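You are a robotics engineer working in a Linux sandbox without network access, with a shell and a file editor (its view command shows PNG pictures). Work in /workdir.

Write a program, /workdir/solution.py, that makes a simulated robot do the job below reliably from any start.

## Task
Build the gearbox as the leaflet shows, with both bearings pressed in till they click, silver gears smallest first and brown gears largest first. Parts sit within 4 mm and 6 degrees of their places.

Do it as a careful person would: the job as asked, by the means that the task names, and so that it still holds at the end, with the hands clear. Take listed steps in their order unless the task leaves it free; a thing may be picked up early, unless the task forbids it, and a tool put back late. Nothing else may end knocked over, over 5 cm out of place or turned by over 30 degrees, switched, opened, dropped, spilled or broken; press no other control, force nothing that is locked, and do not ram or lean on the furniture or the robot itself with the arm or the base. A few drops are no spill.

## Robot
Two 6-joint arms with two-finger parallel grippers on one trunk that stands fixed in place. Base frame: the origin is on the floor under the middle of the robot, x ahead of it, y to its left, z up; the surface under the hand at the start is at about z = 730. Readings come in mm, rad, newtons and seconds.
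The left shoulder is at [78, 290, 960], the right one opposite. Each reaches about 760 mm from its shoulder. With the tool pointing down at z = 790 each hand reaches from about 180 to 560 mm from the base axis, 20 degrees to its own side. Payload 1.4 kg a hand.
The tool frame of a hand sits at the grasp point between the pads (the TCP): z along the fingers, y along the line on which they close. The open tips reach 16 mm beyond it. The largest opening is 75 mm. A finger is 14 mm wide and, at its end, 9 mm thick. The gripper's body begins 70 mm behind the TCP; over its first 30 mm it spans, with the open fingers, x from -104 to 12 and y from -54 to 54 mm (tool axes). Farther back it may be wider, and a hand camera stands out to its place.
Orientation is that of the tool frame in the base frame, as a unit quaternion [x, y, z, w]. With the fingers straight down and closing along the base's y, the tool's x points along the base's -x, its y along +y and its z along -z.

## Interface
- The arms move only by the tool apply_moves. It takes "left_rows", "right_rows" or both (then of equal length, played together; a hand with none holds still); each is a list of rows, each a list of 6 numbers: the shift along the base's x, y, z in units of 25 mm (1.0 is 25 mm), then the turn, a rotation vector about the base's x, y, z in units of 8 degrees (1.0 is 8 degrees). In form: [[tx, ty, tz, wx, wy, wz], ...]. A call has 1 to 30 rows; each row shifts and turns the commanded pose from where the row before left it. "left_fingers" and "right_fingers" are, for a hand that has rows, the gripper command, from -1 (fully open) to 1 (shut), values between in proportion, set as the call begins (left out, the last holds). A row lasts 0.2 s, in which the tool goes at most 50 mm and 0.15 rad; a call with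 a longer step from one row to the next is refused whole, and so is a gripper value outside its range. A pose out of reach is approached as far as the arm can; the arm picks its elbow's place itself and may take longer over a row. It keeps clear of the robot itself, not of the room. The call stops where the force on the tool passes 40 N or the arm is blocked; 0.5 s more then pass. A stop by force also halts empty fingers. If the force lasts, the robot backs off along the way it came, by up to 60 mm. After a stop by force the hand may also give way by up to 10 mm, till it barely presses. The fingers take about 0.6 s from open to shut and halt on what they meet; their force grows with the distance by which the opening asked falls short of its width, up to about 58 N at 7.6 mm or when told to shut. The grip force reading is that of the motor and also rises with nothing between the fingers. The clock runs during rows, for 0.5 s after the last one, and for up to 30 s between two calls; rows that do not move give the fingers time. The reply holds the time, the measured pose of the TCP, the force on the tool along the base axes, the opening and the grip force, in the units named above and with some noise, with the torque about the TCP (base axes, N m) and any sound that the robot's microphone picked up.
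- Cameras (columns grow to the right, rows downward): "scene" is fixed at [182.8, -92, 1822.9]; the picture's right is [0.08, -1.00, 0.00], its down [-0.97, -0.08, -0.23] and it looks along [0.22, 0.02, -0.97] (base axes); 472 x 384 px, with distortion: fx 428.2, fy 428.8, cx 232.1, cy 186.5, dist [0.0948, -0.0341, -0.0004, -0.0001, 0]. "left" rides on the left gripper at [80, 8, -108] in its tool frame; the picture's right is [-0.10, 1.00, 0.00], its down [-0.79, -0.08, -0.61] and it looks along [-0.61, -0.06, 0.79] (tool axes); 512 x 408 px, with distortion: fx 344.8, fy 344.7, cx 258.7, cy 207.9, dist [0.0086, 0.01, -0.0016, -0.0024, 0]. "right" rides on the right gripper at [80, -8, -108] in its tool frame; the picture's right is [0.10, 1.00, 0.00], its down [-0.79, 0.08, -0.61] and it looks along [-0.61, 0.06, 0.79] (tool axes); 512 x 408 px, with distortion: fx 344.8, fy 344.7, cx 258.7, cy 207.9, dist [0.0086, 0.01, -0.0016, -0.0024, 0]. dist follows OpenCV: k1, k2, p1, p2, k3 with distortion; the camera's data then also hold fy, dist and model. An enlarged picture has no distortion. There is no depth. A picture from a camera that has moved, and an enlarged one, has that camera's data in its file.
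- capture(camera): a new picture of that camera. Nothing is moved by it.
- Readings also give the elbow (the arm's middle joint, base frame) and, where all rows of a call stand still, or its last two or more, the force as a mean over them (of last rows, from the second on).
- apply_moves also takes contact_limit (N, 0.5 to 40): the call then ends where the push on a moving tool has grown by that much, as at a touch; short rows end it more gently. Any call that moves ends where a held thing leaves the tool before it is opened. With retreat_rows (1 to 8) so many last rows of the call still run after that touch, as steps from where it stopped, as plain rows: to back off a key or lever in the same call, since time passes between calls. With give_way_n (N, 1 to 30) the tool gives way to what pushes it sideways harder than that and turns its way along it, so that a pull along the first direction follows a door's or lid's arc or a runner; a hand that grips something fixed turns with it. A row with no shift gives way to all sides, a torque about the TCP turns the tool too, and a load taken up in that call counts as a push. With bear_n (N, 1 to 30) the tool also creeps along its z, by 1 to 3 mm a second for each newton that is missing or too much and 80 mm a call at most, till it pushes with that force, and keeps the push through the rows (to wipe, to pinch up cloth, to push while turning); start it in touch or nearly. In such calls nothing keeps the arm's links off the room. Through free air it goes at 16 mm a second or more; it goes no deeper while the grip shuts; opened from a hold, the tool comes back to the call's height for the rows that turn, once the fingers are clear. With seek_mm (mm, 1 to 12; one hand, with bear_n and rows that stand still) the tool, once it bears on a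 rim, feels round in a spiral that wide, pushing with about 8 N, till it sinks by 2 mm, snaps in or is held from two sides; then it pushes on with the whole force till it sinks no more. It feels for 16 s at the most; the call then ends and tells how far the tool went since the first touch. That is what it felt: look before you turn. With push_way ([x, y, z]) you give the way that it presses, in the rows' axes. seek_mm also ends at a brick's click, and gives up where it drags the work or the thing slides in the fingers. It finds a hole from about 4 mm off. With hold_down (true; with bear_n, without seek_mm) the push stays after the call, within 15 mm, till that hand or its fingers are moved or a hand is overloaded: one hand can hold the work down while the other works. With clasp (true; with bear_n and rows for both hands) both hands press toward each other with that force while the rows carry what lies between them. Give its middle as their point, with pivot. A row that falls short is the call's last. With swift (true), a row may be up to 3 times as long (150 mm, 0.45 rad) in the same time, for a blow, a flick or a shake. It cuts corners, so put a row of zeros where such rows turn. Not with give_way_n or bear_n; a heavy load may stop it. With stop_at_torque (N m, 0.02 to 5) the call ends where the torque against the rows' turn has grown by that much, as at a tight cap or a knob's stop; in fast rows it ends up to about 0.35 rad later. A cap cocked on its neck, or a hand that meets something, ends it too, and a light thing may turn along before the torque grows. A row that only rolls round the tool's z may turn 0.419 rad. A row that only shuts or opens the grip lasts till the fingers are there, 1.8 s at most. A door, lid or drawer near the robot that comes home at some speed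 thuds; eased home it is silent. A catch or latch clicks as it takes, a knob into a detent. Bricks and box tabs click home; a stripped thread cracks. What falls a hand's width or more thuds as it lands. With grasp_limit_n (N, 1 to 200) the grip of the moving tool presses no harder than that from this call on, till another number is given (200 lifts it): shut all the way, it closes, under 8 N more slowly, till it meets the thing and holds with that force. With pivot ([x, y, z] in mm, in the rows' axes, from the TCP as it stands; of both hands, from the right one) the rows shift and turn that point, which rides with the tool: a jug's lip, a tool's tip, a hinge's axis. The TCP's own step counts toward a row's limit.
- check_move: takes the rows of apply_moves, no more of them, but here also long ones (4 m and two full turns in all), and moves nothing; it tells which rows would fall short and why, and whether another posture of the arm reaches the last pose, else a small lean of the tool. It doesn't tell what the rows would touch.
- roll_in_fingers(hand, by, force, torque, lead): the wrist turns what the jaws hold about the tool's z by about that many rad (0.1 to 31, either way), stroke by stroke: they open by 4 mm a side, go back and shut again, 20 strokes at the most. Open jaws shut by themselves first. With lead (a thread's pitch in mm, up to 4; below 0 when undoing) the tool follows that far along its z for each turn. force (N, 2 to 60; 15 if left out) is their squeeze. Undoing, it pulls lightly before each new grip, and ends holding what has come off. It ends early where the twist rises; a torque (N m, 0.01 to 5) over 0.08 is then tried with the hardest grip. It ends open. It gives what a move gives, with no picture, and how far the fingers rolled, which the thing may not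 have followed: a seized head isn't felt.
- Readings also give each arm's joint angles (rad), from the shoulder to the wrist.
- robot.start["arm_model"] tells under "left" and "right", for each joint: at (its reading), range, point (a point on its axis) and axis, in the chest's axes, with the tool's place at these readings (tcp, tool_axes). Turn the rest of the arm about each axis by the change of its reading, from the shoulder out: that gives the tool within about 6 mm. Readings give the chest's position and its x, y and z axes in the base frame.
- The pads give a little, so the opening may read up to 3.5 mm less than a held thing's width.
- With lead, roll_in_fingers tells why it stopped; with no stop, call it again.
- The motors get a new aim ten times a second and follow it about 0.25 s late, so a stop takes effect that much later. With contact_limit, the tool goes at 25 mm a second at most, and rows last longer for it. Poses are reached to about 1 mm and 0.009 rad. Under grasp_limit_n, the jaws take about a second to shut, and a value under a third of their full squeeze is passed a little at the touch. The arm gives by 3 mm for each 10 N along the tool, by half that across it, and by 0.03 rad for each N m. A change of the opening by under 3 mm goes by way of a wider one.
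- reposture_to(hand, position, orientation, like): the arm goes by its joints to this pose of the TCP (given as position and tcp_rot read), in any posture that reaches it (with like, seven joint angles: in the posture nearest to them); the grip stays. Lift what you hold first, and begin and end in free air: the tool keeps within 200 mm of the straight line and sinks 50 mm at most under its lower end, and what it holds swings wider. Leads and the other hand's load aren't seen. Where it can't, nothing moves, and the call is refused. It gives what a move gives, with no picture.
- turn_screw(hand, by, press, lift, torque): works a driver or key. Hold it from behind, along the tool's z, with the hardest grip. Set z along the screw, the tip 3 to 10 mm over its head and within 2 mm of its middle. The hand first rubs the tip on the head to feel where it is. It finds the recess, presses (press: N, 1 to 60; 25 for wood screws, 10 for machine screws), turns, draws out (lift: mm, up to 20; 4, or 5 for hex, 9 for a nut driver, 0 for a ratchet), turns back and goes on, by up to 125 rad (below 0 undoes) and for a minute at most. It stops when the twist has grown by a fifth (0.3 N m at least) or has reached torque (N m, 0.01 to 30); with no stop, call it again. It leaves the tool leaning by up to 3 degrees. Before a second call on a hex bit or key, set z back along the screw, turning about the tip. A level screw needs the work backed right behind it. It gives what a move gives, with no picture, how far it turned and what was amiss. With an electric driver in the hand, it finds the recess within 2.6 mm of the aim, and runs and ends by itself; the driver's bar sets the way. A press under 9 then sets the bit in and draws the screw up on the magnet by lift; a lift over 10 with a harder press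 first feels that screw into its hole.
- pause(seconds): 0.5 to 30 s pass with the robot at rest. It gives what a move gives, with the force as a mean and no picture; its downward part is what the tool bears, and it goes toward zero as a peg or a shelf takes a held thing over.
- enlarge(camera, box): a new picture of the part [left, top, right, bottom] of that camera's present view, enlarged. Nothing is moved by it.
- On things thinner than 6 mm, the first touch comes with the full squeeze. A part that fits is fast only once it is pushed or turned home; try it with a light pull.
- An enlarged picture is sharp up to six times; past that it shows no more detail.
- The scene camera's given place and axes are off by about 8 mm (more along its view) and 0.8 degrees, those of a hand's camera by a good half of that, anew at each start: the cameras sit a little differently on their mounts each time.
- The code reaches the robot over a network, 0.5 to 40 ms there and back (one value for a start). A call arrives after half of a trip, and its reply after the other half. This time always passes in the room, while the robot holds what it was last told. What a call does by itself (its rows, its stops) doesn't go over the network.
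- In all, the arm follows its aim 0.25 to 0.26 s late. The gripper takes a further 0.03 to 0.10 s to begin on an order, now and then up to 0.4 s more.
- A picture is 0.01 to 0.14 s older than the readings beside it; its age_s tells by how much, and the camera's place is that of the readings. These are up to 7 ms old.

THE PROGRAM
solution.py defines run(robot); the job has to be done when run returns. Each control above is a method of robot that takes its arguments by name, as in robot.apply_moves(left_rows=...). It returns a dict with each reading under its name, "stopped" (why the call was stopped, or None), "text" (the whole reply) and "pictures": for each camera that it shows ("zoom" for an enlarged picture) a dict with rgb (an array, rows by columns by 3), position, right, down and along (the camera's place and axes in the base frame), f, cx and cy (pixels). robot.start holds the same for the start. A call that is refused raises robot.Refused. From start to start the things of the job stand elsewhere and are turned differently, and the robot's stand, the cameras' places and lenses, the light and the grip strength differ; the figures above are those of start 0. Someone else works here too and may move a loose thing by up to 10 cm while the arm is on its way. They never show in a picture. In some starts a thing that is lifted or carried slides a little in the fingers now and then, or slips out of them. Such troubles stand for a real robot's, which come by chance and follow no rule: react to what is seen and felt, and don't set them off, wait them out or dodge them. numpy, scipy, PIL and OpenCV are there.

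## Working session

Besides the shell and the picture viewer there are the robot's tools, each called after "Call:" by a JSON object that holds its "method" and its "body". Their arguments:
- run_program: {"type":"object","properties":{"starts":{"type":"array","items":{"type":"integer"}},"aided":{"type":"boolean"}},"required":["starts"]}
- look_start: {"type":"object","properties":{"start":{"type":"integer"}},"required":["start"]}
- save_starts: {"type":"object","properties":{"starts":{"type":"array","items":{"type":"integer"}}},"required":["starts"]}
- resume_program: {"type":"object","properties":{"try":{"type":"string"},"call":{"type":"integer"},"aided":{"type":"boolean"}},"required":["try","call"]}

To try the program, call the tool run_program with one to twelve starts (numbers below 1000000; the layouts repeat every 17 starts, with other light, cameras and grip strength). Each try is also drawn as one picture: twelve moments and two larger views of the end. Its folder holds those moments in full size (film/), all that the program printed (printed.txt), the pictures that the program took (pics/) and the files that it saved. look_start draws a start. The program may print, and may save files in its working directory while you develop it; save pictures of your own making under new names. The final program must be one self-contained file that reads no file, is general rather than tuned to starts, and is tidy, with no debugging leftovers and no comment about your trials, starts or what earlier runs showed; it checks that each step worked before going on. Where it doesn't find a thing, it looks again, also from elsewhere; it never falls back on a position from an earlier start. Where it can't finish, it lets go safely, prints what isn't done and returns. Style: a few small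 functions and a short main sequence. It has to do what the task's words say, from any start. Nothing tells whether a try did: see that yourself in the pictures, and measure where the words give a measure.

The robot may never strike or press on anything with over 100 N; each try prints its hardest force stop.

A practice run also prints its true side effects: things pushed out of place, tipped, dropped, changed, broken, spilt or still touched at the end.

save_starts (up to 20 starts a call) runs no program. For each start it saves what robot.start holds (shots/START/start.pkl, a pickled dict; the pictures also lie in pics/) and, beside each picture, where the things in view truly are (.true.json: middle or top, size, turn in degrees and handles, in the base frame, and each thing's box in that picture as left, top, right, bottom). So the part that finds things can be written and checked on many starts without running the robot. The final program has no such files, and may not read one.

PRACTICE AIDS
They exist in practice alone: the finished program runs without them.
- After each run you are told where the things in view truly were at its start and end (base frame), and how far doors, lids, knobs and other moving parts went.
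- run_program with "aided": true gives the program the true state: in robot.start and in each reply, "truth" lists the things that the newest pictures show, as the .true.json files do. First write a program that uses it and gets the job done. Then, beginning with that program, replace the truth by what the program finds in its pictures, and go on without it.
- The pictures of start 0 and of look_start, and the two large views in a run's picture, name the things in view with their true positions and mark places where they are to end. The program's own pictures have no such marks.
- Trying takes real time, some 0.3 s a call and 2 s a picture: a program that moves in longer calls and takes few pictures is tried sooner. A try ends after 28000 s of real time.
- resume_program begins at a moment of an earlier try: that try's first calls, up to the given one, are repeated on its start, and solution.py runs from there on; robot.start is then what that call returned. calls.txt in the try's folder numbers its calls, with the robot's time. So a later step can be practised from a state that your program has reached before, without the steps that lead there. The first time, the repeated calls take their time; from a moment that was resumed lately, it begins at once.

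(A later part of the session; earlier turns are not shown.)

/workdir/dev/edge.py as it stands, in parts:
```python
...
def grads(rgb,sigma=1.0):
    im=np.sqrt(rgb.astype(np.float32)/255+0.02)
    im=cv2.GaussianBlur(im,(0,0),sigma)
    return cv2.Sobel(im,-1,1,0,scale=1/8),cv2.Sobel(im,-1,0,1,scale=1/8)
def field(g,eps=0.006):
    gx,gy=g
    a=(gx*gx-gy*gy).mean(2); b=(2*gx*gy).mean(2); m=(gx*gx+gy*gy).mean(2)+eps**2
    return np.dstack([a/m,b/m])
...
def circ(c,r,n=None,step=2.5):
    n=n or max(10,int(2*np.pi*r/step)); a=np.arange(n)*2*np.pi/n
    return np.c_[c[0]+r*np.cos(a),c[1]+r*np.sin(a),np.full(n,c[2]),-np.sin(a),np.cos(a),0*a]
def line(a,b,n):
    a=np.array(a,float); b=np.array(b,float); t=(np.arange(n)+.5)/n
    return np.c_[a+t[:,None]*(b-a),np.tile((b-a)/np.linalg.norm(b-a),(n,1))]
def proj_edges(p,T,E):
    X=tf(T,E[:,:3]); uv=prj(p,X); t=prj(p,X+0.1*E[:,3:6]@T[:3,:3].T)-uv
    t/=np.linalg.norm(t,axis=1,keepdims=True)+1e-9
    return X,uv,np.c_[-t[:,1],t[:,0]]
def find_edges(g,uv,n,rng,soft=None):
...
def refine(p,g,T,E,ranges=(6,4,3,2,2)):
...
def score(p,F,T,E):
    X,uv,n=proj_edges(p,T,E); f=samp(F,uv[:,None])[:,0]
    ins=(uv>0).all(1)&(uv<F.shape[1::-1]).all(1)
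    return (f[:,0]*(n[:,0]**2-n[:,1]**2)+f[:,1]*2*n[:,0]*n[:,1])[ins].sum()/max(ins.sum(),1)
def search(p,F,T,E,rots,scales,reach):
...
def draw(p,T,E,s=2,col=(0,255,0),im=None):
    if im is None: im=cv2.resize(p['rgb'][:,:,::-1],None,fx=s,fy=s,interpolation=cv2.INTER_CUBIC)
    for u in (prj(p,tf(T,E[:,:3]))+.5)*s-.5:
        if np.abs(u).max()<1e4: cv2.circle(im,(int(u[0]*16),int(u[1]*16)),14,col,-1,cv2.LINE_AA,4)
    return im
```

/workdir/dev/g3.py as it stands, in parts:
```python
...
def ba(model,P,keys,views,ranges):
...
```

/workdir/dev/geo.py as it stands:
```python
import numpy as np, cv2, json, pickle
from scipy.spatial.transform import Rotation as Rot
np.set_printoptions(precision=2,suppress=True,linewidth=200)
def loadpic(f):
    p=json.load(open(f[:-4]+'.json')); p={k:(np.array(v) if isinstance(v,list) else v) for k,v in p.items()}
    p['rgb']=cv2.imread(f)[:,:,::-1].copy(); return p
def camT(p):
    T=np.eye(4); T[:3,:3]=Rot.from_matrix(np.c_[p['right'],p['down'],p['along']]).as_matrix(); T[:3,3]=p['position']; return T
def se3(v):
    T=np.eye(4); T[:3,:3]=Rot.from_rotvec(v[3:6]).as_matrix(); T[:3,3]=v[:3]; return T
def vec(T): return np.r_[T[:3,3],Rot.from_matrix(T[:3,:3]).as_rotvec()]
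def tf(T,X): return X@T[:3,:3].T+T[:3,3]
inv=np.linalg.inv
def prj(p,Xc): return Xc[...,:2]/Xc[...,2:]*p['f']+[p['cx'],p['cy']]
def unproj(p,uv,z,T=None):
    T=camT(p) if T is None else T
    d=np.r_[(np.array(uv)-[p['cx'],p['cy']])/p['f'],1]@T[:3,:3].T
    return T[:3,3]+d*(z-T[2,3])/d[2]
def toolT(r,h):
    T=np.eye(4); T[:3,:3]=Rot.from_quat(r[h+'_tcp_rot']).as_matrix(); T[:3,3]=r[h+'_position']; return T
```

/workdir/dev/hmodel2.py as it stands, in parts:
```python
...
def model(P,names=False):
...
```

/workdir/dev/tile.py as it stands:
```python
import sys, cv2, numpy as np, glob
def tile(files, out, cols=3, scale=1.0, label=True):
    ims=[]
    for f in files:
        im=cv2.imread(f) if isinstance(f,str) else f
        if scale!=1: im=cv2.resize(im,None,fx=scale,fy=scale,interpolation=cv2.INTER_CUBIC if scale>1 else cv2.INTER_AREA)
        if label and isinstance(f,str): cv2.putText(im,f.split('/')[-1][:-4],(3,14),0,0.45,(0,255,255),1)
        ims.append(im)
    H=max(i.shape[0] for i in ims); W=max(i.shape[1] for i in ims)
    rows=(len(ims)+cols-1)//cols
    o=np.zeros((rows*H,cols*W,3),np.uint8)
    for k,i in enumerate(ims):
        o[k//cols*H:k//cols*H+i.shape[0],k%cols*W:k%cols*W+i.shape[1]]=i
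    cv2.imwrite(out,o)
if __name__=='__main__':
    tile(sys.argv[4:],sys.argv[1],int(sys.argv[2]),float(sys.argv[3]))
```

View /workdir/dev/t.png

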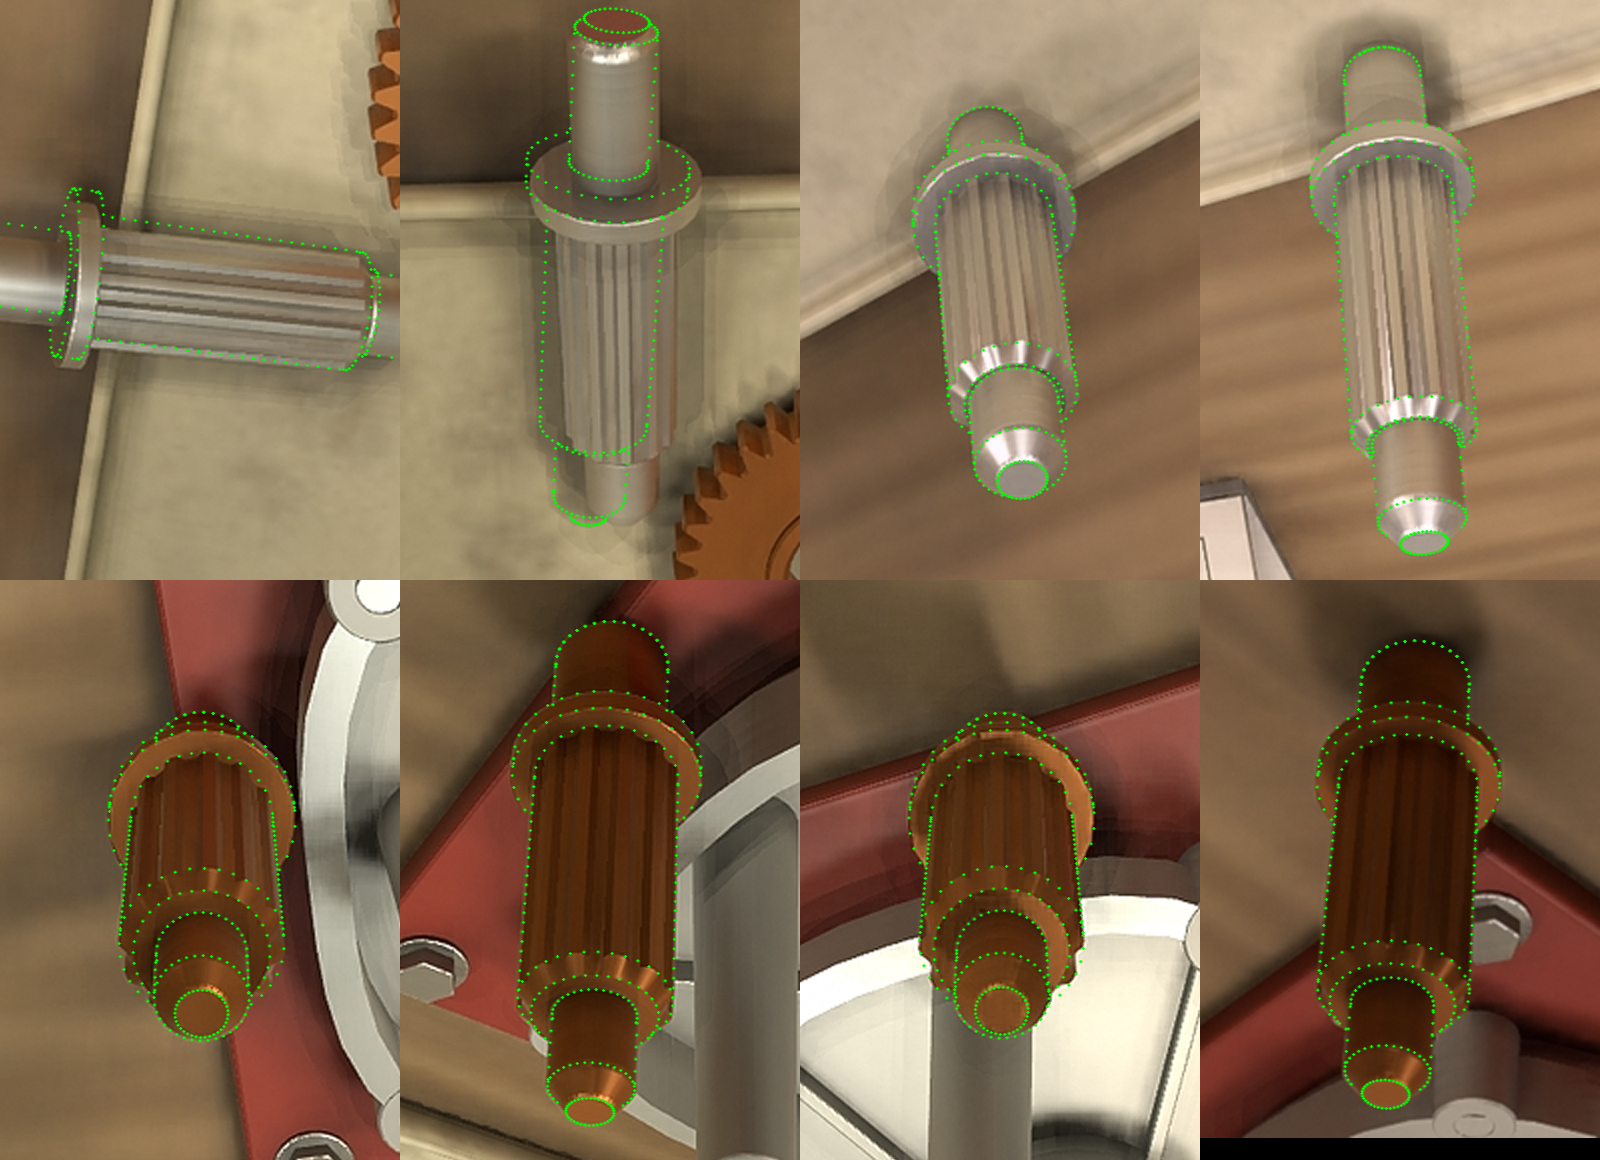

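```bash
cd /workdir/dev; python3 - <<'E'
from edge import *
from tile import tile
Ls={r:pickle.load(open(f'../runs/{r}/log.pkl','rb'))['log'] for r in('008_start5','008_start6')}
ims=[]
for run,i in(('008_start5',0),('008_start5',2),('008_start5',3),('008_start5',4),('008_start6',2),('008_start6',4)):
    e=Ls[run][i]; print(e['r']['left_width'],[(z['f'],z['cx'],z['cy']) for z in e['zooms']])
    im=e['zooms'][-1]['rgb'][:,:,::-1]; ims.append((255*(im/255.)**.6).astype(np.uint8))
tile(ims,'t.png',3,1)
E
```

```text
75.0 [(736.1, 252.5, 210.5)]
37.8 [(736.1, 252.5, 210.5)]
19.2 [(736.1, 252.5, 210.5)]
0.0 [(736.1, 252.5, 210.5)]
37.9 [(736.1, 252.5, 210.5)]
0.0 [(736.1, 252.5, 210.5)]
```

View /workdir/dev/t.png

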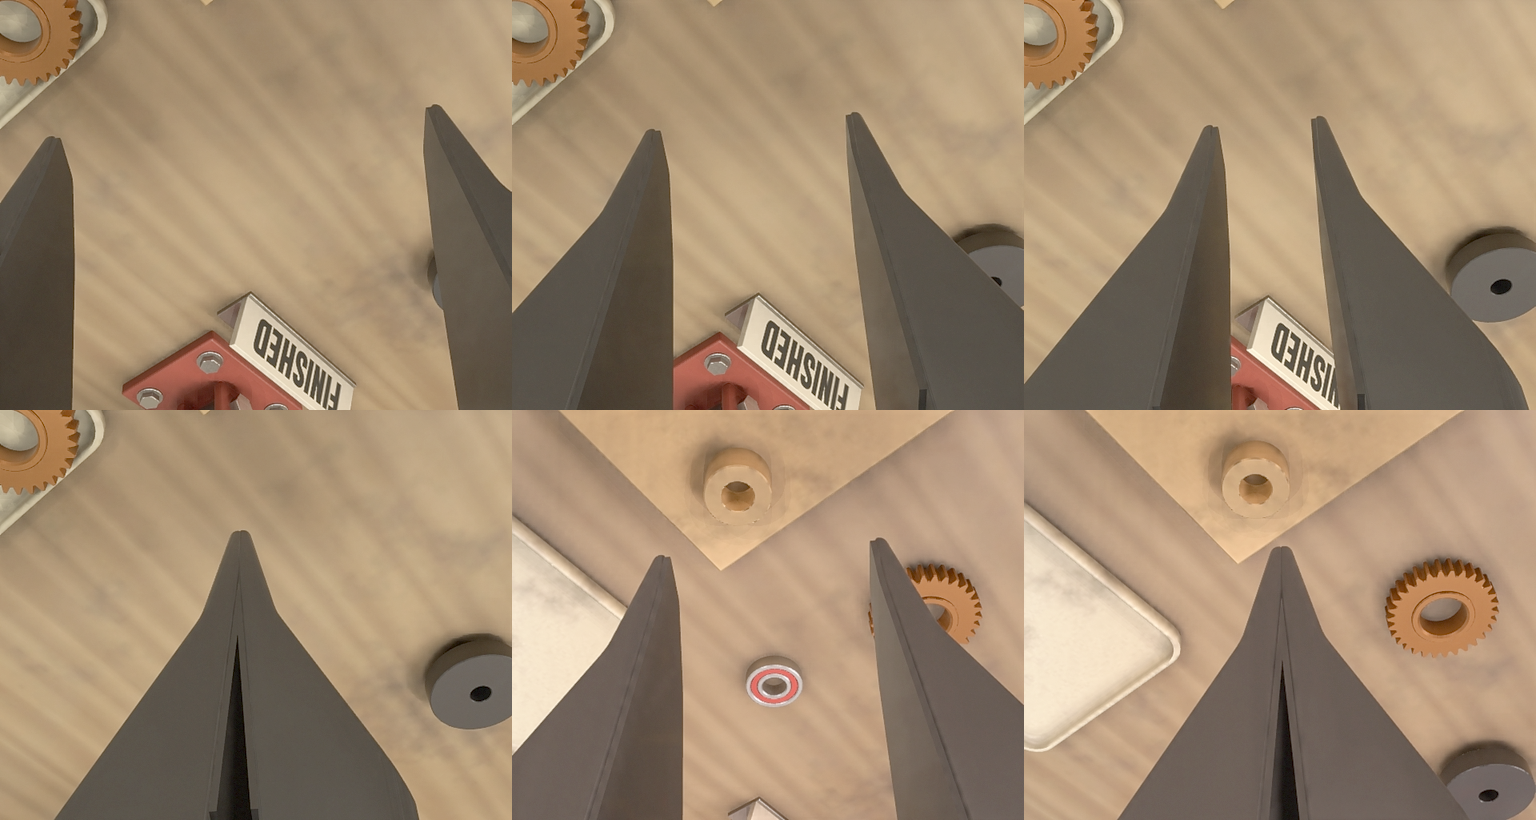

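```bash
cd /workdir/dev; cat > g4.py <<'E'
from edge import *
from tile import tile
Ls={r:pickle.load(open(f'../runs/{r}/log.pkl','rb'))['log'] for r in('008_start5','008_start6')}
def nomT(p,r,h): return inv(camT(p))@toolT(r,h)
e=Ls['008_start5'][2]; p=e['zooms'][-1]; T=nomT(p,e['r'],'left'); w=37.8; print(inv(T))
def tri(a,b):
    Ti=inv(T); o=Ti[:3,3]; d=[Ti[:3,:3]@np.r_[(np.array(u)-[p['cx'],p['cy']])/p['f'],1] for u in(a,b)]
    M=np.diag([1,-1,1]); A=np.c_[M@d[0],-d[1]]; t=np.linalg.lstsq(A,o-M@o,rcond=None)[0]
    print(o+t[0]*d[0],o+t[1]*d[1])
for u in(((657-512,130),(852-512,113))),((602-512,213),(906-512,192)),((668-512,172),(847-512,150)): tri(*u)
Ti=inv(T)
for u,y in(((145,130),-w/2-1),((340,113),w/2+1),((156,172),-w/2),((335,150),w/2),((161,400),-w/2),((358,400),w/2),((75,400),-w/2),((410,400),w/2)):
    d=Ti[:3,:3]@np.r_[(np.array(u)-[p['cx'],p['cy']])/p['f'],1]; print(u,Ti[:3,3]+d*(y-Ti[1,3])/d[1])
S=pickle.load(open('../shots/3/start.pkl','rb')); print(S['pictures']['left'].keys(),S['left_width'])
ims=[]
for s in(0,3,7):
  S=pickle.load(open(f'../shots/{s}/start.pkl','rb'))
  for h in('left','right'): ims.append(S['pictures'][h]['rgb'][:,:,::-1].copy())
tile(ims,'t.png',3,.8)
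E
python3 g4.py
```

```text
[[  -0.1    -0.79   -0.61   78.19]
 [   1.     -0.08   -0.06    7.61]
 [   0.     -0.61    0.79 -106.42]
 [   0.      0.      0.      1.  ]]
[ 18.86 -15.42  -6.29] [18.95 15.43 -6.24]
[ 18.65 -20.68 -26.79] [ 18.38  20.69 -26.99]
[ 13.77 -14.09 -10.83] [ 14.75  14.18 -10.18]
(145, 130) [  7.34 -19.9   13.17]
(340, 113) [-14.96  19.9   51.1 ]
(156, 172) [ -0.52 -18.9   10.37]
(335, 150) [-30.78  18.9   58.9 ]
(161, 400) [-25.85 -18.9  -23.94]
(358, 400) [-70.4   18.9    7.72]
(75, 400) [ 12.9  -18.9  -53.93]
(410, 400) [  7.55  18.9  -52.6 ]
dict_keys(['position', 'right', 'down', 'along', 'f', 'cx', 'cy', 'fy', 'dist', 'model', 'age_s', 'rgb']) 75.1
```

View /workdir/dev/t.png

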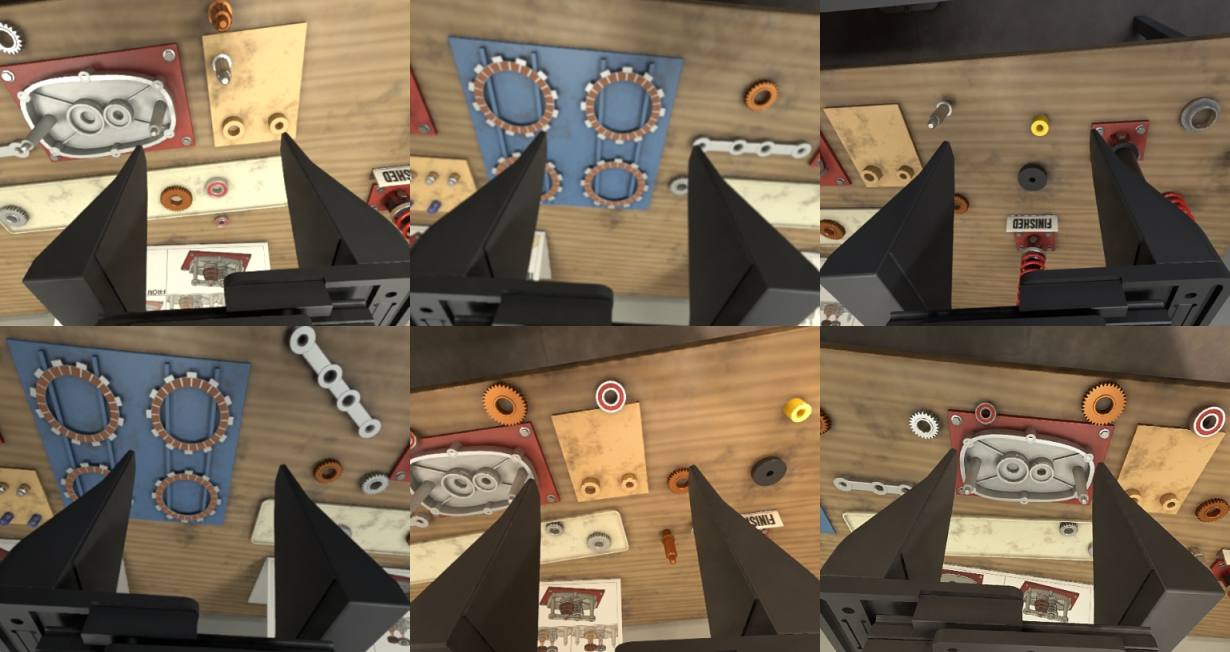

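```bash
cd /workdir/dev; cat > g4.py <<'E'
from edge import *
from tile import tile
from g3 import ba
Ls={r:pickle.load(open(f'../runs/{r}/log.pkl','rb'))['log'] for r in('008_start5','008_start6')}
def nomT(p,r,h): return inv(camT(p))@toolT(r,h)
V=np.array([(-35,0,-20),(-4,0,16),(4,0,16),(4,3,16),(4,7,-10),(4,22,-40)],float)
P={f'{i}{a}':V[i,k] for i in range(6) for k,a in enumerate('xyz')}
def fing(P,w):
    V=np.array([[P[f'{i}{a}'] for a in'xyz'] for i in range(6)])+[0,w/2,0]
    E=np.vstack([line(V[i],V[i+1],n) for i,n in enumerate((20,10,6,24,20))]); return np.vstack([E,E*[1,-1,1,1,-1,1]])
def undist(p):
    K=np.array([[p['f'],0,p['cx']],[0,p['fy'],p['cy']],[0,0,1]]); K2=K.copy(); K2[1,1]=p['f']
    q=dict(p); q['rgb']=cv2.undistort(p['rgb'],K,np.array(p['dist']),None,K2); return q
# manual start: tip pixels of the open and shut views
from scipy.optimize import least_squares
L=Ls['008_start5']; p=L[0]['zooms'][-1]; T0=nomT(p,L[0]['r'],'left')
obs={0:(75,{1:((73,181),(424,152)),2:((61,139),(426,108)),3:((50,137),(439,105))}),
 2:(37.8,{0:((161,400),(358,400)),1:((156,172),(335,150)),2:((148,130),(335,115)),3:((139,130),(346,113)),4:((90,213),(394,192)),5:((0,322),(505,300))}),
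 3:(19.2,{2:((194,127),(288,118)),3:((183,126),(299,116)),4:((143,210),(339,197))}),4:(0,{3:((233,122),(247,121)),4:((204,203),(275,200))})}
def res(x):
    V=x[:18].reshape(6,3); T=T0@se3(np.r_[x[18:],0,0,0]); r=[]
    for w,o in obs.values():
        for i,us in o.items():
            for s,u in zip((-1,1),us):
                d=prj(p,tf(T,(V[i]+[0,w/2,0])*[1,s,1]))-u; r+=list(d*(0.1 if i in(0,5) else 1))
    return np.r_[r,V[:3,1]*10,x[18]*10,x[20]*10,(V-V0).ravel()*.01]
V0=V.copy(); s=least_squares(res,np.r_[V.ravel(),0,0,0]); print(s.x[:18].reshape(6,3),s.x[18:],np.sqrt(np.mean(s.fun**2)))
E
python3 g4.py
```

```text
[[-34.65  -0.   -18.78]
 [ -7.24  -0.03  21.18]
 [  2.77  -0.03  21.19]
 [  4.2    1.72  19.41]
 [  5.     6.65  -8.65]
 [-10.43  24.25 -19.06]] [-0.   -2.27  0.  ] 1.5157963297857036
```

```bash
cd /workdir/dev; cat >> g4.py <<'E'
V=s.x[:18].reshape(6,3); V[5]=[7,20,-35]
P={f'{i}{a}':V[i,k] for i in range(6) for k,a in enumerate('xyz')}
def fit3(p,g,T,E,ranges):
    for rg in ranges:
        X,uv,n=proj_edges(p,T,E); d,w=find_edges(g,uv,n,rg); z=X[:,2]
        J=p['f']*np.c_[n[:,0]/z,n[:,1]/z,-(n*X[:,:2]).sum(1)/z**2]; x=np.zeros(3)
        for _ in range(4):
            W=w/(1+((d-J@x)/(rg*.3))**2); x=np.linalg.solve(J.T@(J*W[:,None])+np.eye(3)*1e-2,J.T@(W*d))
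        T=se3(np.r_[x,0,0,0])@T
    return T
views=[]
for run,L in Ls.items():
    e=L[0]; p=e['zooms'][-1]; T=nomT(p,e['r'],'left'); E=fing(P,75); g=grads(p['rgb']); F=field(g)
    T=max([fit3(p,g,T@se3([x,y,z,0,0,0]),E,(12,8,5,3,2)) for x in(-4,0,4) for y in(-4,0,4) for z in(-4,0,4)],key=lambda T:score(p,F,T,E))
    views.append([T,[(e['zooms'][-1],grads(e['zooms'][-1]['rgb']),e['r']['left_width']) for e in L[:5]]])
keys=[k for k in P if k not in('0y','1y','2y','2x','2z')]
for rg in(10,8,8,6,5,4,3,3,3,2,2,2):
    rows=[];ds=[];ws=[]
    for vi,(T,pics) in enumerate(views):
        for p,g,w in pics:
            E=fing(P,w); dE=np.stack([(fing({**P,k:P[k]+.01},w)-E)[:,:3]*100 for k in keys],-1)
            X,uv,n=proj_edges(p,T,E); d,ww=find_edges(g,uv,n,rg); z=X[:,2]; a=p['f']*np.c_[n[:,0]/z,n[:,1]/z,-(n*X[:,:2]).sum(1)/z**2]
            if w<25: ww=ww*np.tile(np.arange(80)>=30,2)
            J=np.zeros((len(E),12)); J[:,6*vi:6*vi+6]=np.c_[a,np.cross(X-T[:3,3],a)]
            rows.append(np.c_[np.einsum('ni,nik->nk',a@T[:3,:3],dE),J]); ds.append(d); ws.append(ww/(1+(d/rg/.35)**2))
    J,d,w=map(np.concatenate,(rows,ds,ws)); x=np.linalg.solve(J.T@(J*w[:,None])+np.diag([3.]*len(keys)+([.1]*3+[1e6]*3)*2),J.T@(w*d))
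    for k,v in zip(keys,x): P[k]+=v
    for vi,v in enumerate(views):
        y=x[len(keys)+6*vi:][:6]; D=se3(y); c=v[0][:3,3]; D[:3,3]+=c-D[:3,:3]@c; v[0]=D@v[0]
print(np.sqrt((w*d*d).sum()/w.sum())); V=np.array([[P[f'{i}{a}'] for a in'xyz'] for i in range(6)]); print(V)
ims=[draw(p,views[0][0],fing(P,w),1) for p,g,w in views[0][1][::2]]+[draw(p,views[1][0],fing(P,w),1) for p,g,w in views[1][1][::2]]; tile(ims,'t.png',3,1)
O=[]
for s in range(17):
  S=pickle.load(open(f'../shots/{s}/start.pkl','rb'))
  for h in('left','right'):
    p=undist(S['pictures'][h]); T0=nomT(p,S,h); E=fing(P,S[h+'_width']); g=grads(p['rgb']); F=field(g)
    T=max([fit3(p,g,T0@se3([x,y,z,0,0,0]),E,(6,4,3,2,2)) for x in(-2,3) for y in(-5,0,5) for z in(-10,-5,0)],key=lambda T:score(p,F,T,E))
    O.append(np.r_[(inv(T0)@T)[:3,3],score(p,F,T,E),inv(T0)[:3,3]*[1,1 if h=='left' else -1,1]])
O=np.array(O); print(O[:8]); print(O.mean(0),np.median(O,0),O.std(0),O[:,3].min())
E
python3 g4.py
```

```text
[[-34.65  -0.   -18.78]
 [ -7.24  -0.03  21.18]
 [  2.77  -0.03  21.19]
 [  4.2    1.72  19.41]
 [  5.     6.65  -8.65]
 [-10.43  24.25 -19.06]] [-0.   -2.27  0.  ] 1.5157963297857036
0.6076047564371371
[[-36.23  -0.   -17.54]
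 [ -9.57  -0.03  20.42]
 [  2.77  -0.03  21.19]
 [  2.93   2.9   22.57]
 [  6.16   6.19  -9.4 ]
 [  9.42  15.52 -36.73]]
[[  -2.67    2.24   -3.28    0.87   79.45    7.69 -107.94]
 [   4.25    2.8   -11.87    0.87   81.08    5.88 -109.12]
 [   3.15   -1.83   -9.72    0.87   81.4     7.05 -107.85]
 [   6.95   -4.32   -9.77    0.52   81.66    8.1  -108.12]
 [   2.67   -0.98   -6.4     0.37   81.03    7.21 -105.22]
 [   2.19    0.69    4.08    0.41   79.72    9.03 -107.68]
 [   0.71   -4.63   -4.25    0.82   79.68    7.56 -108.27]
 [   3.02   -2.93   -3.92    0.82   78.79    9.98 -105.55]]
[   2.39   -1.1    -6.2     0.81   80.23    7.87 -107.65] [   2.84   -1.13   -5.94    0.86   80.12    7.71 -107.77] [2.57 2.53 4.26 0.13 1.03 1.   0.99] 0.3689131371914185
```

View /workdir/dev/t.png

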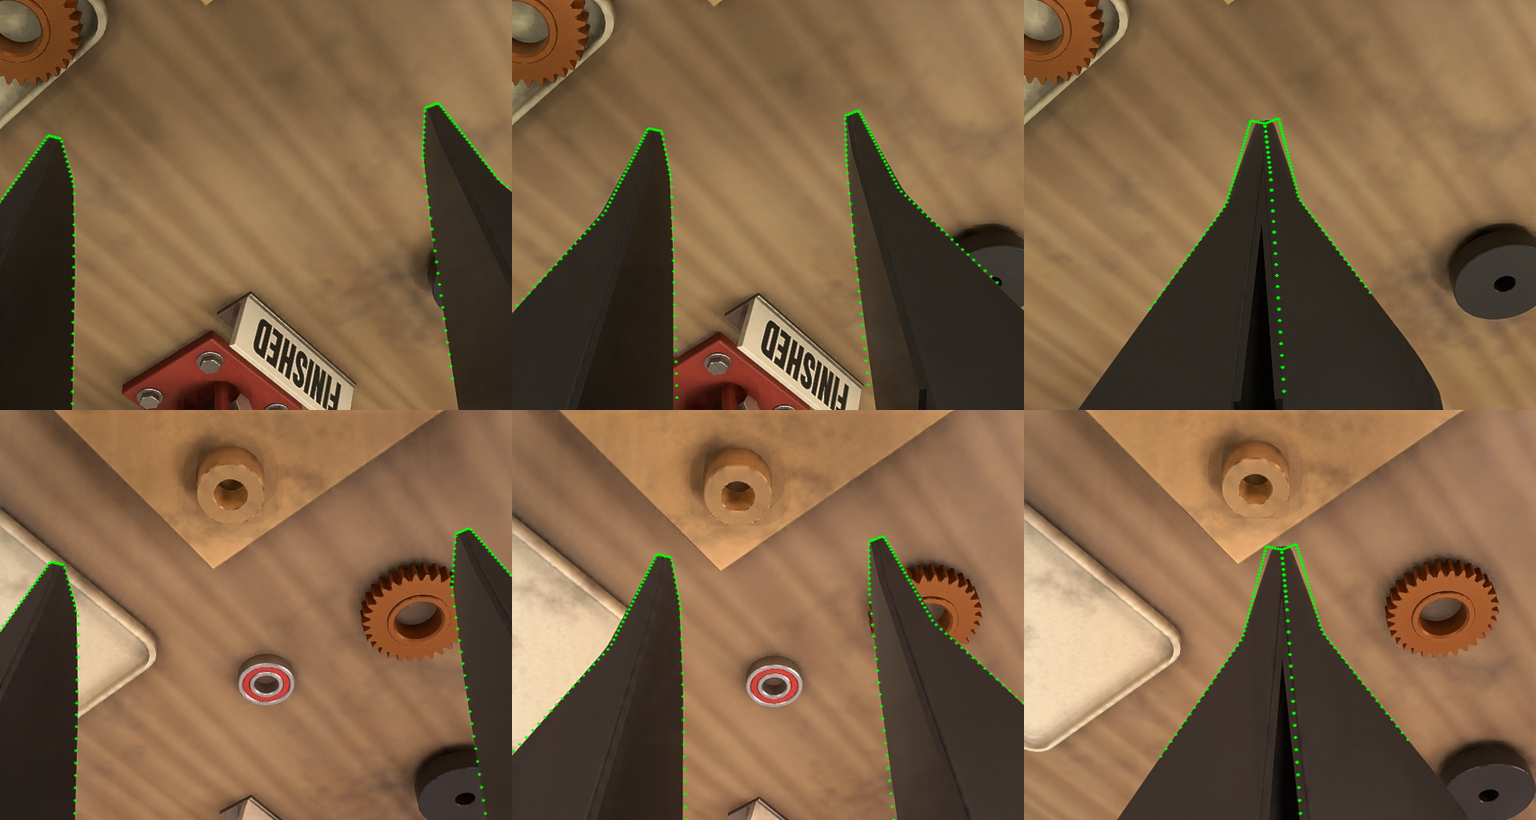

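```bash
cd /workdir/dev; sed -i "s/for e in L\[:5\]\]/for e in L[:4]]/; s/not in('0y','1y','2y','2x','2z')/not in('0y','2x','2z')/; s/np.diag(\[3.\]\*len(keys)+(\[.1\]\*3/np.diag([1.]*len(keys)+([.01]*3/; s/for rg in(10,8,8,6,5,4,3,3,3,2,2,2):/for rg in(10,8,8,6,5,4,3,3,3,3,3,3,3,2,2,2,2,2):/; s/\[1\]\[::2\]/[1][:4:3]/g; s/tile(ims,'t.png',3,1)/tile(ims,'t.png',4,.8)/" g4.py; cat >> g4.py <<'E'
for run,L in Ls.items():
  for h in('left','right'):
    A=np.array([vec(inv(nomT(e['zooms'][-1],e['r'],h))) for e in L if e['h']==h]); print(run,h,A.mean(0)[:3],A.std(0)*[1,1,1,57,57,57])
print([[e['r']['left_width'] for e in L[:5]] for L in Ls.values()])
for T,pics in views:
    print(np.array([(inv(T)@fit3(p,g,T,fing(P,w),(3,2,2)))[:3,3] for p,g,w in pics]))
E
python3 g4.py | tail -n +8
```

```text
[[-37.38  -0.   -19.5 ]
 [ -9.86   0.2   21.02]
 [  2.77   0.1   21.19]
 [  3.7    2.67  21.31]
 [  3.8    7.59  -6.84]
 [  4.96  18.8  -35.85]]
[[  -2.79    2.22   -2.83    0.9    79.45    7.69 -107.94]
 [   4.13    2.87  -11.41    0.9    81.08    5.88 -109.12]
 [   3.06   -1.94   -9.32    0.93   81.4     7.05 -107.85]
 [   7.9    -4.76  -10.67    0.7    81.66    8.1  -108.12]
 [   0.39   -5.76   14.74    0.52   81.03    7.21 -105.22]
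 [   1.08    1.49    6.32    0.49   79.72    9.03 -107.68]
 [   0.7    -4.73   -3.91    0.87   79.68    7.56 -108.27]
 [   2.87   -2.84   -3.76    0.91   78.79    9.98 -105.55]]
[   2.26   -1.23   -5.06    0.87   80.23    7.87 -107.65] [   2.56   -1.19   -5.1     0.91   80.12    7.71 -107.77] [2.67 2.71 5.62 0.11 1.03 1.   0.99] 0.48783578824364593
008_start5 left [  79.54    7.75 -107.9 ] [0.74 0.62 0.94 0.1  0.08 0.08]
008_start5 right [  81.11   -7.25 -107.66] [0.94 0.87 1.   0.09 0.09 0.07]
008_start6 left [  79.77    7.63 -107.87] [0.72 1.06 0.86 0.09 0.08 0.09]
008_start6 right [  79.9    -7.04 -107.68] [1.02 1.11 0.85 0.1  0.07 0.08]
[[75.0, 56.2, 37.8, 19.2, 0.0], [75.0, 56.2, 37.9, 19.1, 0.0]]
[[ 0.02  0.01 -0.03]
 [-0.23 -0.04  0.39]
 [ 0.44  0.05 -0.69]
 [-0.61 -0.07  1.11]]
[[ 0.05  0.02 -0.13]
 [-0.2  -0.02  0.33]
 [ 0.16 -0.   -0.26]
 [-0.21 -0.01  0.43]]
```

```bash
cd /workdir/dev; python3 - <<'E'
from geo import *
d=pickle.load(open('../runs/011_start6/log.pkl','rb')); L=d['log']
for k in(0,4,24,28,32,36,40):
    A=np.array([vec(camT(e['z'])) for e in L[k:k+4]]); print(L[k]['tag'],(A-A[3])[:3,:3].ravel(),((A-A[3])[:3,3:]*57).ravel())
L=pickle.load(open('../runs/008_start5/log.pkl','rb'))['log']
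for e in L[:8]:
    print(np.array(e['r']['left_position']),e['pic']['position'],e['zooms'][0]['position'],e['r']['left_joint angles'])
print(L[0]['r']['text'])
E
```

```text
(380, 30, 0) [-0.2  0.3  0.  -0.1  0.2  0.   0.   0.1  0. ] [ 0.05  0.05 -0.01  0.02  0.03  0.    0.01  0.02  0.  ]
(480, 30, 0) [ 3.3 -2.3 -4.6  0.   0.   0.   0.   0.   0. ] [-1.71 -0.44  0.92 -0.    0.01  0.01  0.01  0.    0.  ]
(380, 10, 0) [0.3 1.5 0.8 0.1 0.  0.1 0.1 0.  0. ] [ 0.83  0.39 -0.41  0.03  0.   -0.01  0.   -0.   -0.  ]
(500, 30, 0) [ 3.7 -3.6 -5.8  0.1 -0.1 -0.3 -0.1  0.1  0. ] [-2.26 -0.9   1.19 -0.12 -0.06  0.07  0.01  0.   -0.  ]
(400, 30, 0) [-2.8  2.7  4.6  0.3 -0.3  0.2  0.1  0.   0. ] [ 1.94  0.88 -0.97  0.01 -0.01 -0.    0.   -0.    0.  ]
(380, 30, 0) [ 0.1 -1.3  1.2 -0.1 -0.2 -0.1 -0.1 -0.1 -0.1] [ 0.61  0.06 -0.12  0.03  0.03 -0.02  0.01  0.01 -0.02]
(480, 30, 0) [ 1.3  0.5 -0.1  0.1  0.   0.1  0.1  0.   0.1] [ 0.08 -0.24  0.46  0.01 -0.03  0.03  0.   -0.02  0.02]
[382.  198.4 901.4] [ 334.9  134.2 1009.3] [ 335.   134.2 1009.3] [0.183, 0.346, 0.0, 1.737, 1.065, 1.573, 1.211]
[380.4 197.4 900.1] [ 334.4  133.5 1006.4] [ 334.4  133.5 1006.4] [0.185, 0.344, 0.0, 1.74, 1.065, 1.574, 1.216]
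[380.7 197.5 900. ] [ 334.6  133.7 1006.3] [ 334.6  133.7 1006.3] [0.185, 0.344, 0.0, 1.742, 1.063, 1.574, 1.216]
[380.7 199.2 898.8] [ 333.2  135.  1006.8] [ 333.2  135.  1006.8] [0.183, 0.34, 0.0, 1.747, 1.059, 1.574, 1.216]
[382.  198.5 900.2] [ 333.9  133.2 1007.3] [ 333.9  133.2 1007.3] [0.185, 0.342, 0.0, 1.742, 1.059, 1.574, 1.215]
[440.9  76.3 869.1] [426.7 154.1 977.8] [426.7 154.1 977.8] [0.592, 0.904, 0.0, 0.962, 1.288, 1.571, -0.668]
[369.5 104.3 867.2] [276.5 175.2 933.1] [276.5 175.2 933.1] [0.562, 0.237, 0.0, 2.033, 0.447, 1.559, -0.023]
[432.3  51.6 871.8] [350.8  46.2 977.5] [350.8  46.2 977.5] [0.534, 0.906, 0.0, 0.944, 1.281, 1.592, 0.677]
time: 14.9
left_position: [382.0, 198.4, 901.4]
left_tcp_rot: [-0.491, 0.871, 0.002, -0.001]
left_force: [-3.3, -0.4, -0.1]
left_mean force: [-0.55, -0.13, -0.46]
left_wrist_torque: [-0.02, 0.0, -0.01]
left_width: 75.0
left_gripper_force: 0.1
left_joint angles: [0.183, 0.346, 0.0, 1.737, 1.065, 1.573, 1.211]
left_elbow: [164.5, 278.4, 1205.8]
right_position: [290.3, -166.6, 1014.2]
right_tcp_rot: [-0.004, 1.0, 0.003, 0.002]
right_force: [0.6, 0.9, -0.4]
right_mean force: [0.05, -0.08, 0.24]
right_wrist_torque: [0.0, 0.0, -0.02]
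right_width: 75.1
right_gripper_force: 0.0
right_joint angles: [0.452, 0.126, 0.0, 1.557, 1.452, 1.566, 0.442]
right_elbow: [106.8, -275.9, 1222.4]
left joints allow a turn about the tool's z of: [3.491, -0.698]
chest position: [0.4, -0.1, 959.4]
chest axes: [[1.0, 0.0, 0.0], [0.0, 1.0, 0.0], [0.0, 0.0, 1.0]]
```

```bash
cd /workdir/dev; cat > g5.py <<'E'
from edge import *
from tile import tile
from g3 import ba
Ls={r:pickle.load(open(f'../runs/{r}/log.pkl','rb'))['log'] for r in('008_start5','008_start6')}
def bearing(P,eye):
    E=np.vstack([circ([0,0,0],P['a'],50),circ([0,0,P['sz']],P['b'],50),circ([0,0,P['sz']],P['c'],40),circ([0,0,0],P['d'],30),circ([0,0,-P['h']+.5],P['R'],50)])
    vis=np.ones(len(E),bool); vis[-50:]=(E[-50:,:2]*(eye[:2]-E[-50:,:2])).sum(1)>0
    return E,vis
def bridge(P,eye):
    L=[]
    for s in(1,-1):
        for y,k in((78,'o'),(P['y'],'i')): L+=[circ([0,s*y,0],P['R'],40),circ([0,s*y,0],P[k+'c'],24),circ([0,s*y,P['cz']],P[k+'b'],24)]
        for a,b in((-66,-34),(-9,9),(34,66)): L.append(line([s*P['w'],a,P['wz']],[s*P['w'],b,P['wz']],12))
    E=np.vstack(L); return E,np.ones(len(E),bool)
ims=[]
for name,model,P,keys in(('small red-sealed bearing',bearing,dict(R=14,h=8,a=13.6,b=11.6,c=8.2,d=6.3,sz=-.3),'a b c d sz'),('large red-sealed bearing',bearing,dict(R=20,h=12,a=19.6,b=16.6,c=11.7,d=8.8,sz=-.3),'a b c d sz'),('shaft bridge',bridge,dict(y=21.6,R=14,oc=6.3,ob=4.8,ic=7.6,ib=6,cz=-1.5,w=8.5,wz=-1,h=12),'y R oc ob ic ib cz w wz')):
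    views=[]
    for run,L in Ls.items():
      for i,e in enumerate(L):
        if e['tag']!=name: continue
        t=e.get('t') or L[i+1]['t']; p=e['zooms'][-1]; g=grads(p['rgb']); F=field(g); c=[]
        if t.get('tilt'): continue
        T=inv(camT(p))@se3(np.r_[t['centre'],0,0,np.radians(t.get('yaw',0)+90)])@se3([0,0,P['h']/2,0,0,0]); E,vis=model(P,inv(T)[:3,3])
        for v,T in search(p,F,T,E[vis],[-3,0,3],[.94,1,1.06],140)[:4]:
            T=refine(p,g,T,E[vis],(6,5,4,3,3,2)); c.append((score(p,F,T,E[vis]),T))
        s,T=max(c,key=lambda b:b[0]); views.append(dict(T=T,p=p,g=g,F=F,t=t,s=s))
    print(np.array([v['s'] for v in views])); views=[v for v in views if v['s']>.5]
    ba(model,P,keys.split(),views,(4,4,3,3,3,3,2,2,2,2)); print({k:round(float(v),2) for k,v in P.items()})
    for v in views:
        E,vis=model(P,inv(v['T'])[:3,3]); p=v['p']; W=camT(p)@v['T']@se3([0,0,-P['h']/2,0,0,0]); print('%.2f'%score(p,v['F'],v['T'],E[vis]),W[:3,3]-v['t']['centre'],W[:2,2]*57.3)
    for v in views[:2]:
        E,vis=model(P,inv(v['T'])[:3,3]); p=v['p']; im=draw(p,v['T'],E[vis],3); u=(prj(p,v['T'][:3,3])*3).astype(int); ims.append(im[max(u[1]-220,0):u[1]+220,max(u[0]-240,0):u[0]+240])
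tile(ims,'t.png',3,1)
E
python3 g5.py
```

```text
[0.97 0.97 0.92 0.92 0.92 0.92]
{'R': 14.0, 'h': 8.0, 'a': 13.74, 'b': 11.85, 'c': 8.08, 'd': 6.08, 'sz': 0.05}
0.97 [ -1.44 -13.09  -6.19] [-1.37  1.13]
0.97 [ -0.73 -12.61  -5.3 ] [-1.28  1.27]
0.92 [ 6.11 -9.18 -7.01] [-1.89  1.24]
0.93 [0.67 0.93 2.27] [-1.65  1.26]
0.96 [1.79 4.16 4.92] [-1.51  0.63]
0.93 [0.99 1.79 3.14] [-1.98 -0.56]
[0.97 0.97 0.97]
{'R': 20.0, 'h': 12.0, 'a': 19.57, 'b': 16.87, 'c': 11.54, 'd': 8.77, 'sz': -0.05}
0.97 [ -7.3  -16.89  -6.11] [-0.93  2.41]
0.98 [ -3.79 -18.83  -2.92] [-1.16  2.25]
0.98 [ -4.99 -18.53  -4.16] [-1.    2.24]
[0.92 0.22 0.28 0.86 0.7  0.91]
{'y': 21.59, 'R': 13.95, 'oc': 6.23, 'ob': 4.59, 'ic': 7.91, 'ib': 6.3, 'cz': -1.91, 'w': 8.62, 'wz': -1.2, 'h': 12.0}
0.92 [-0.29  1.89 -0.09] [ 2.54 -0.  ]
0.86 [10.2   7.41 -3.28] [-2.59 -2.52]
0.71 [11.86 10.79 10.84] [-4.47 -4.56]
0.91 [ 4.64 11.21 -4.44] [-1.26 -2.98]
```

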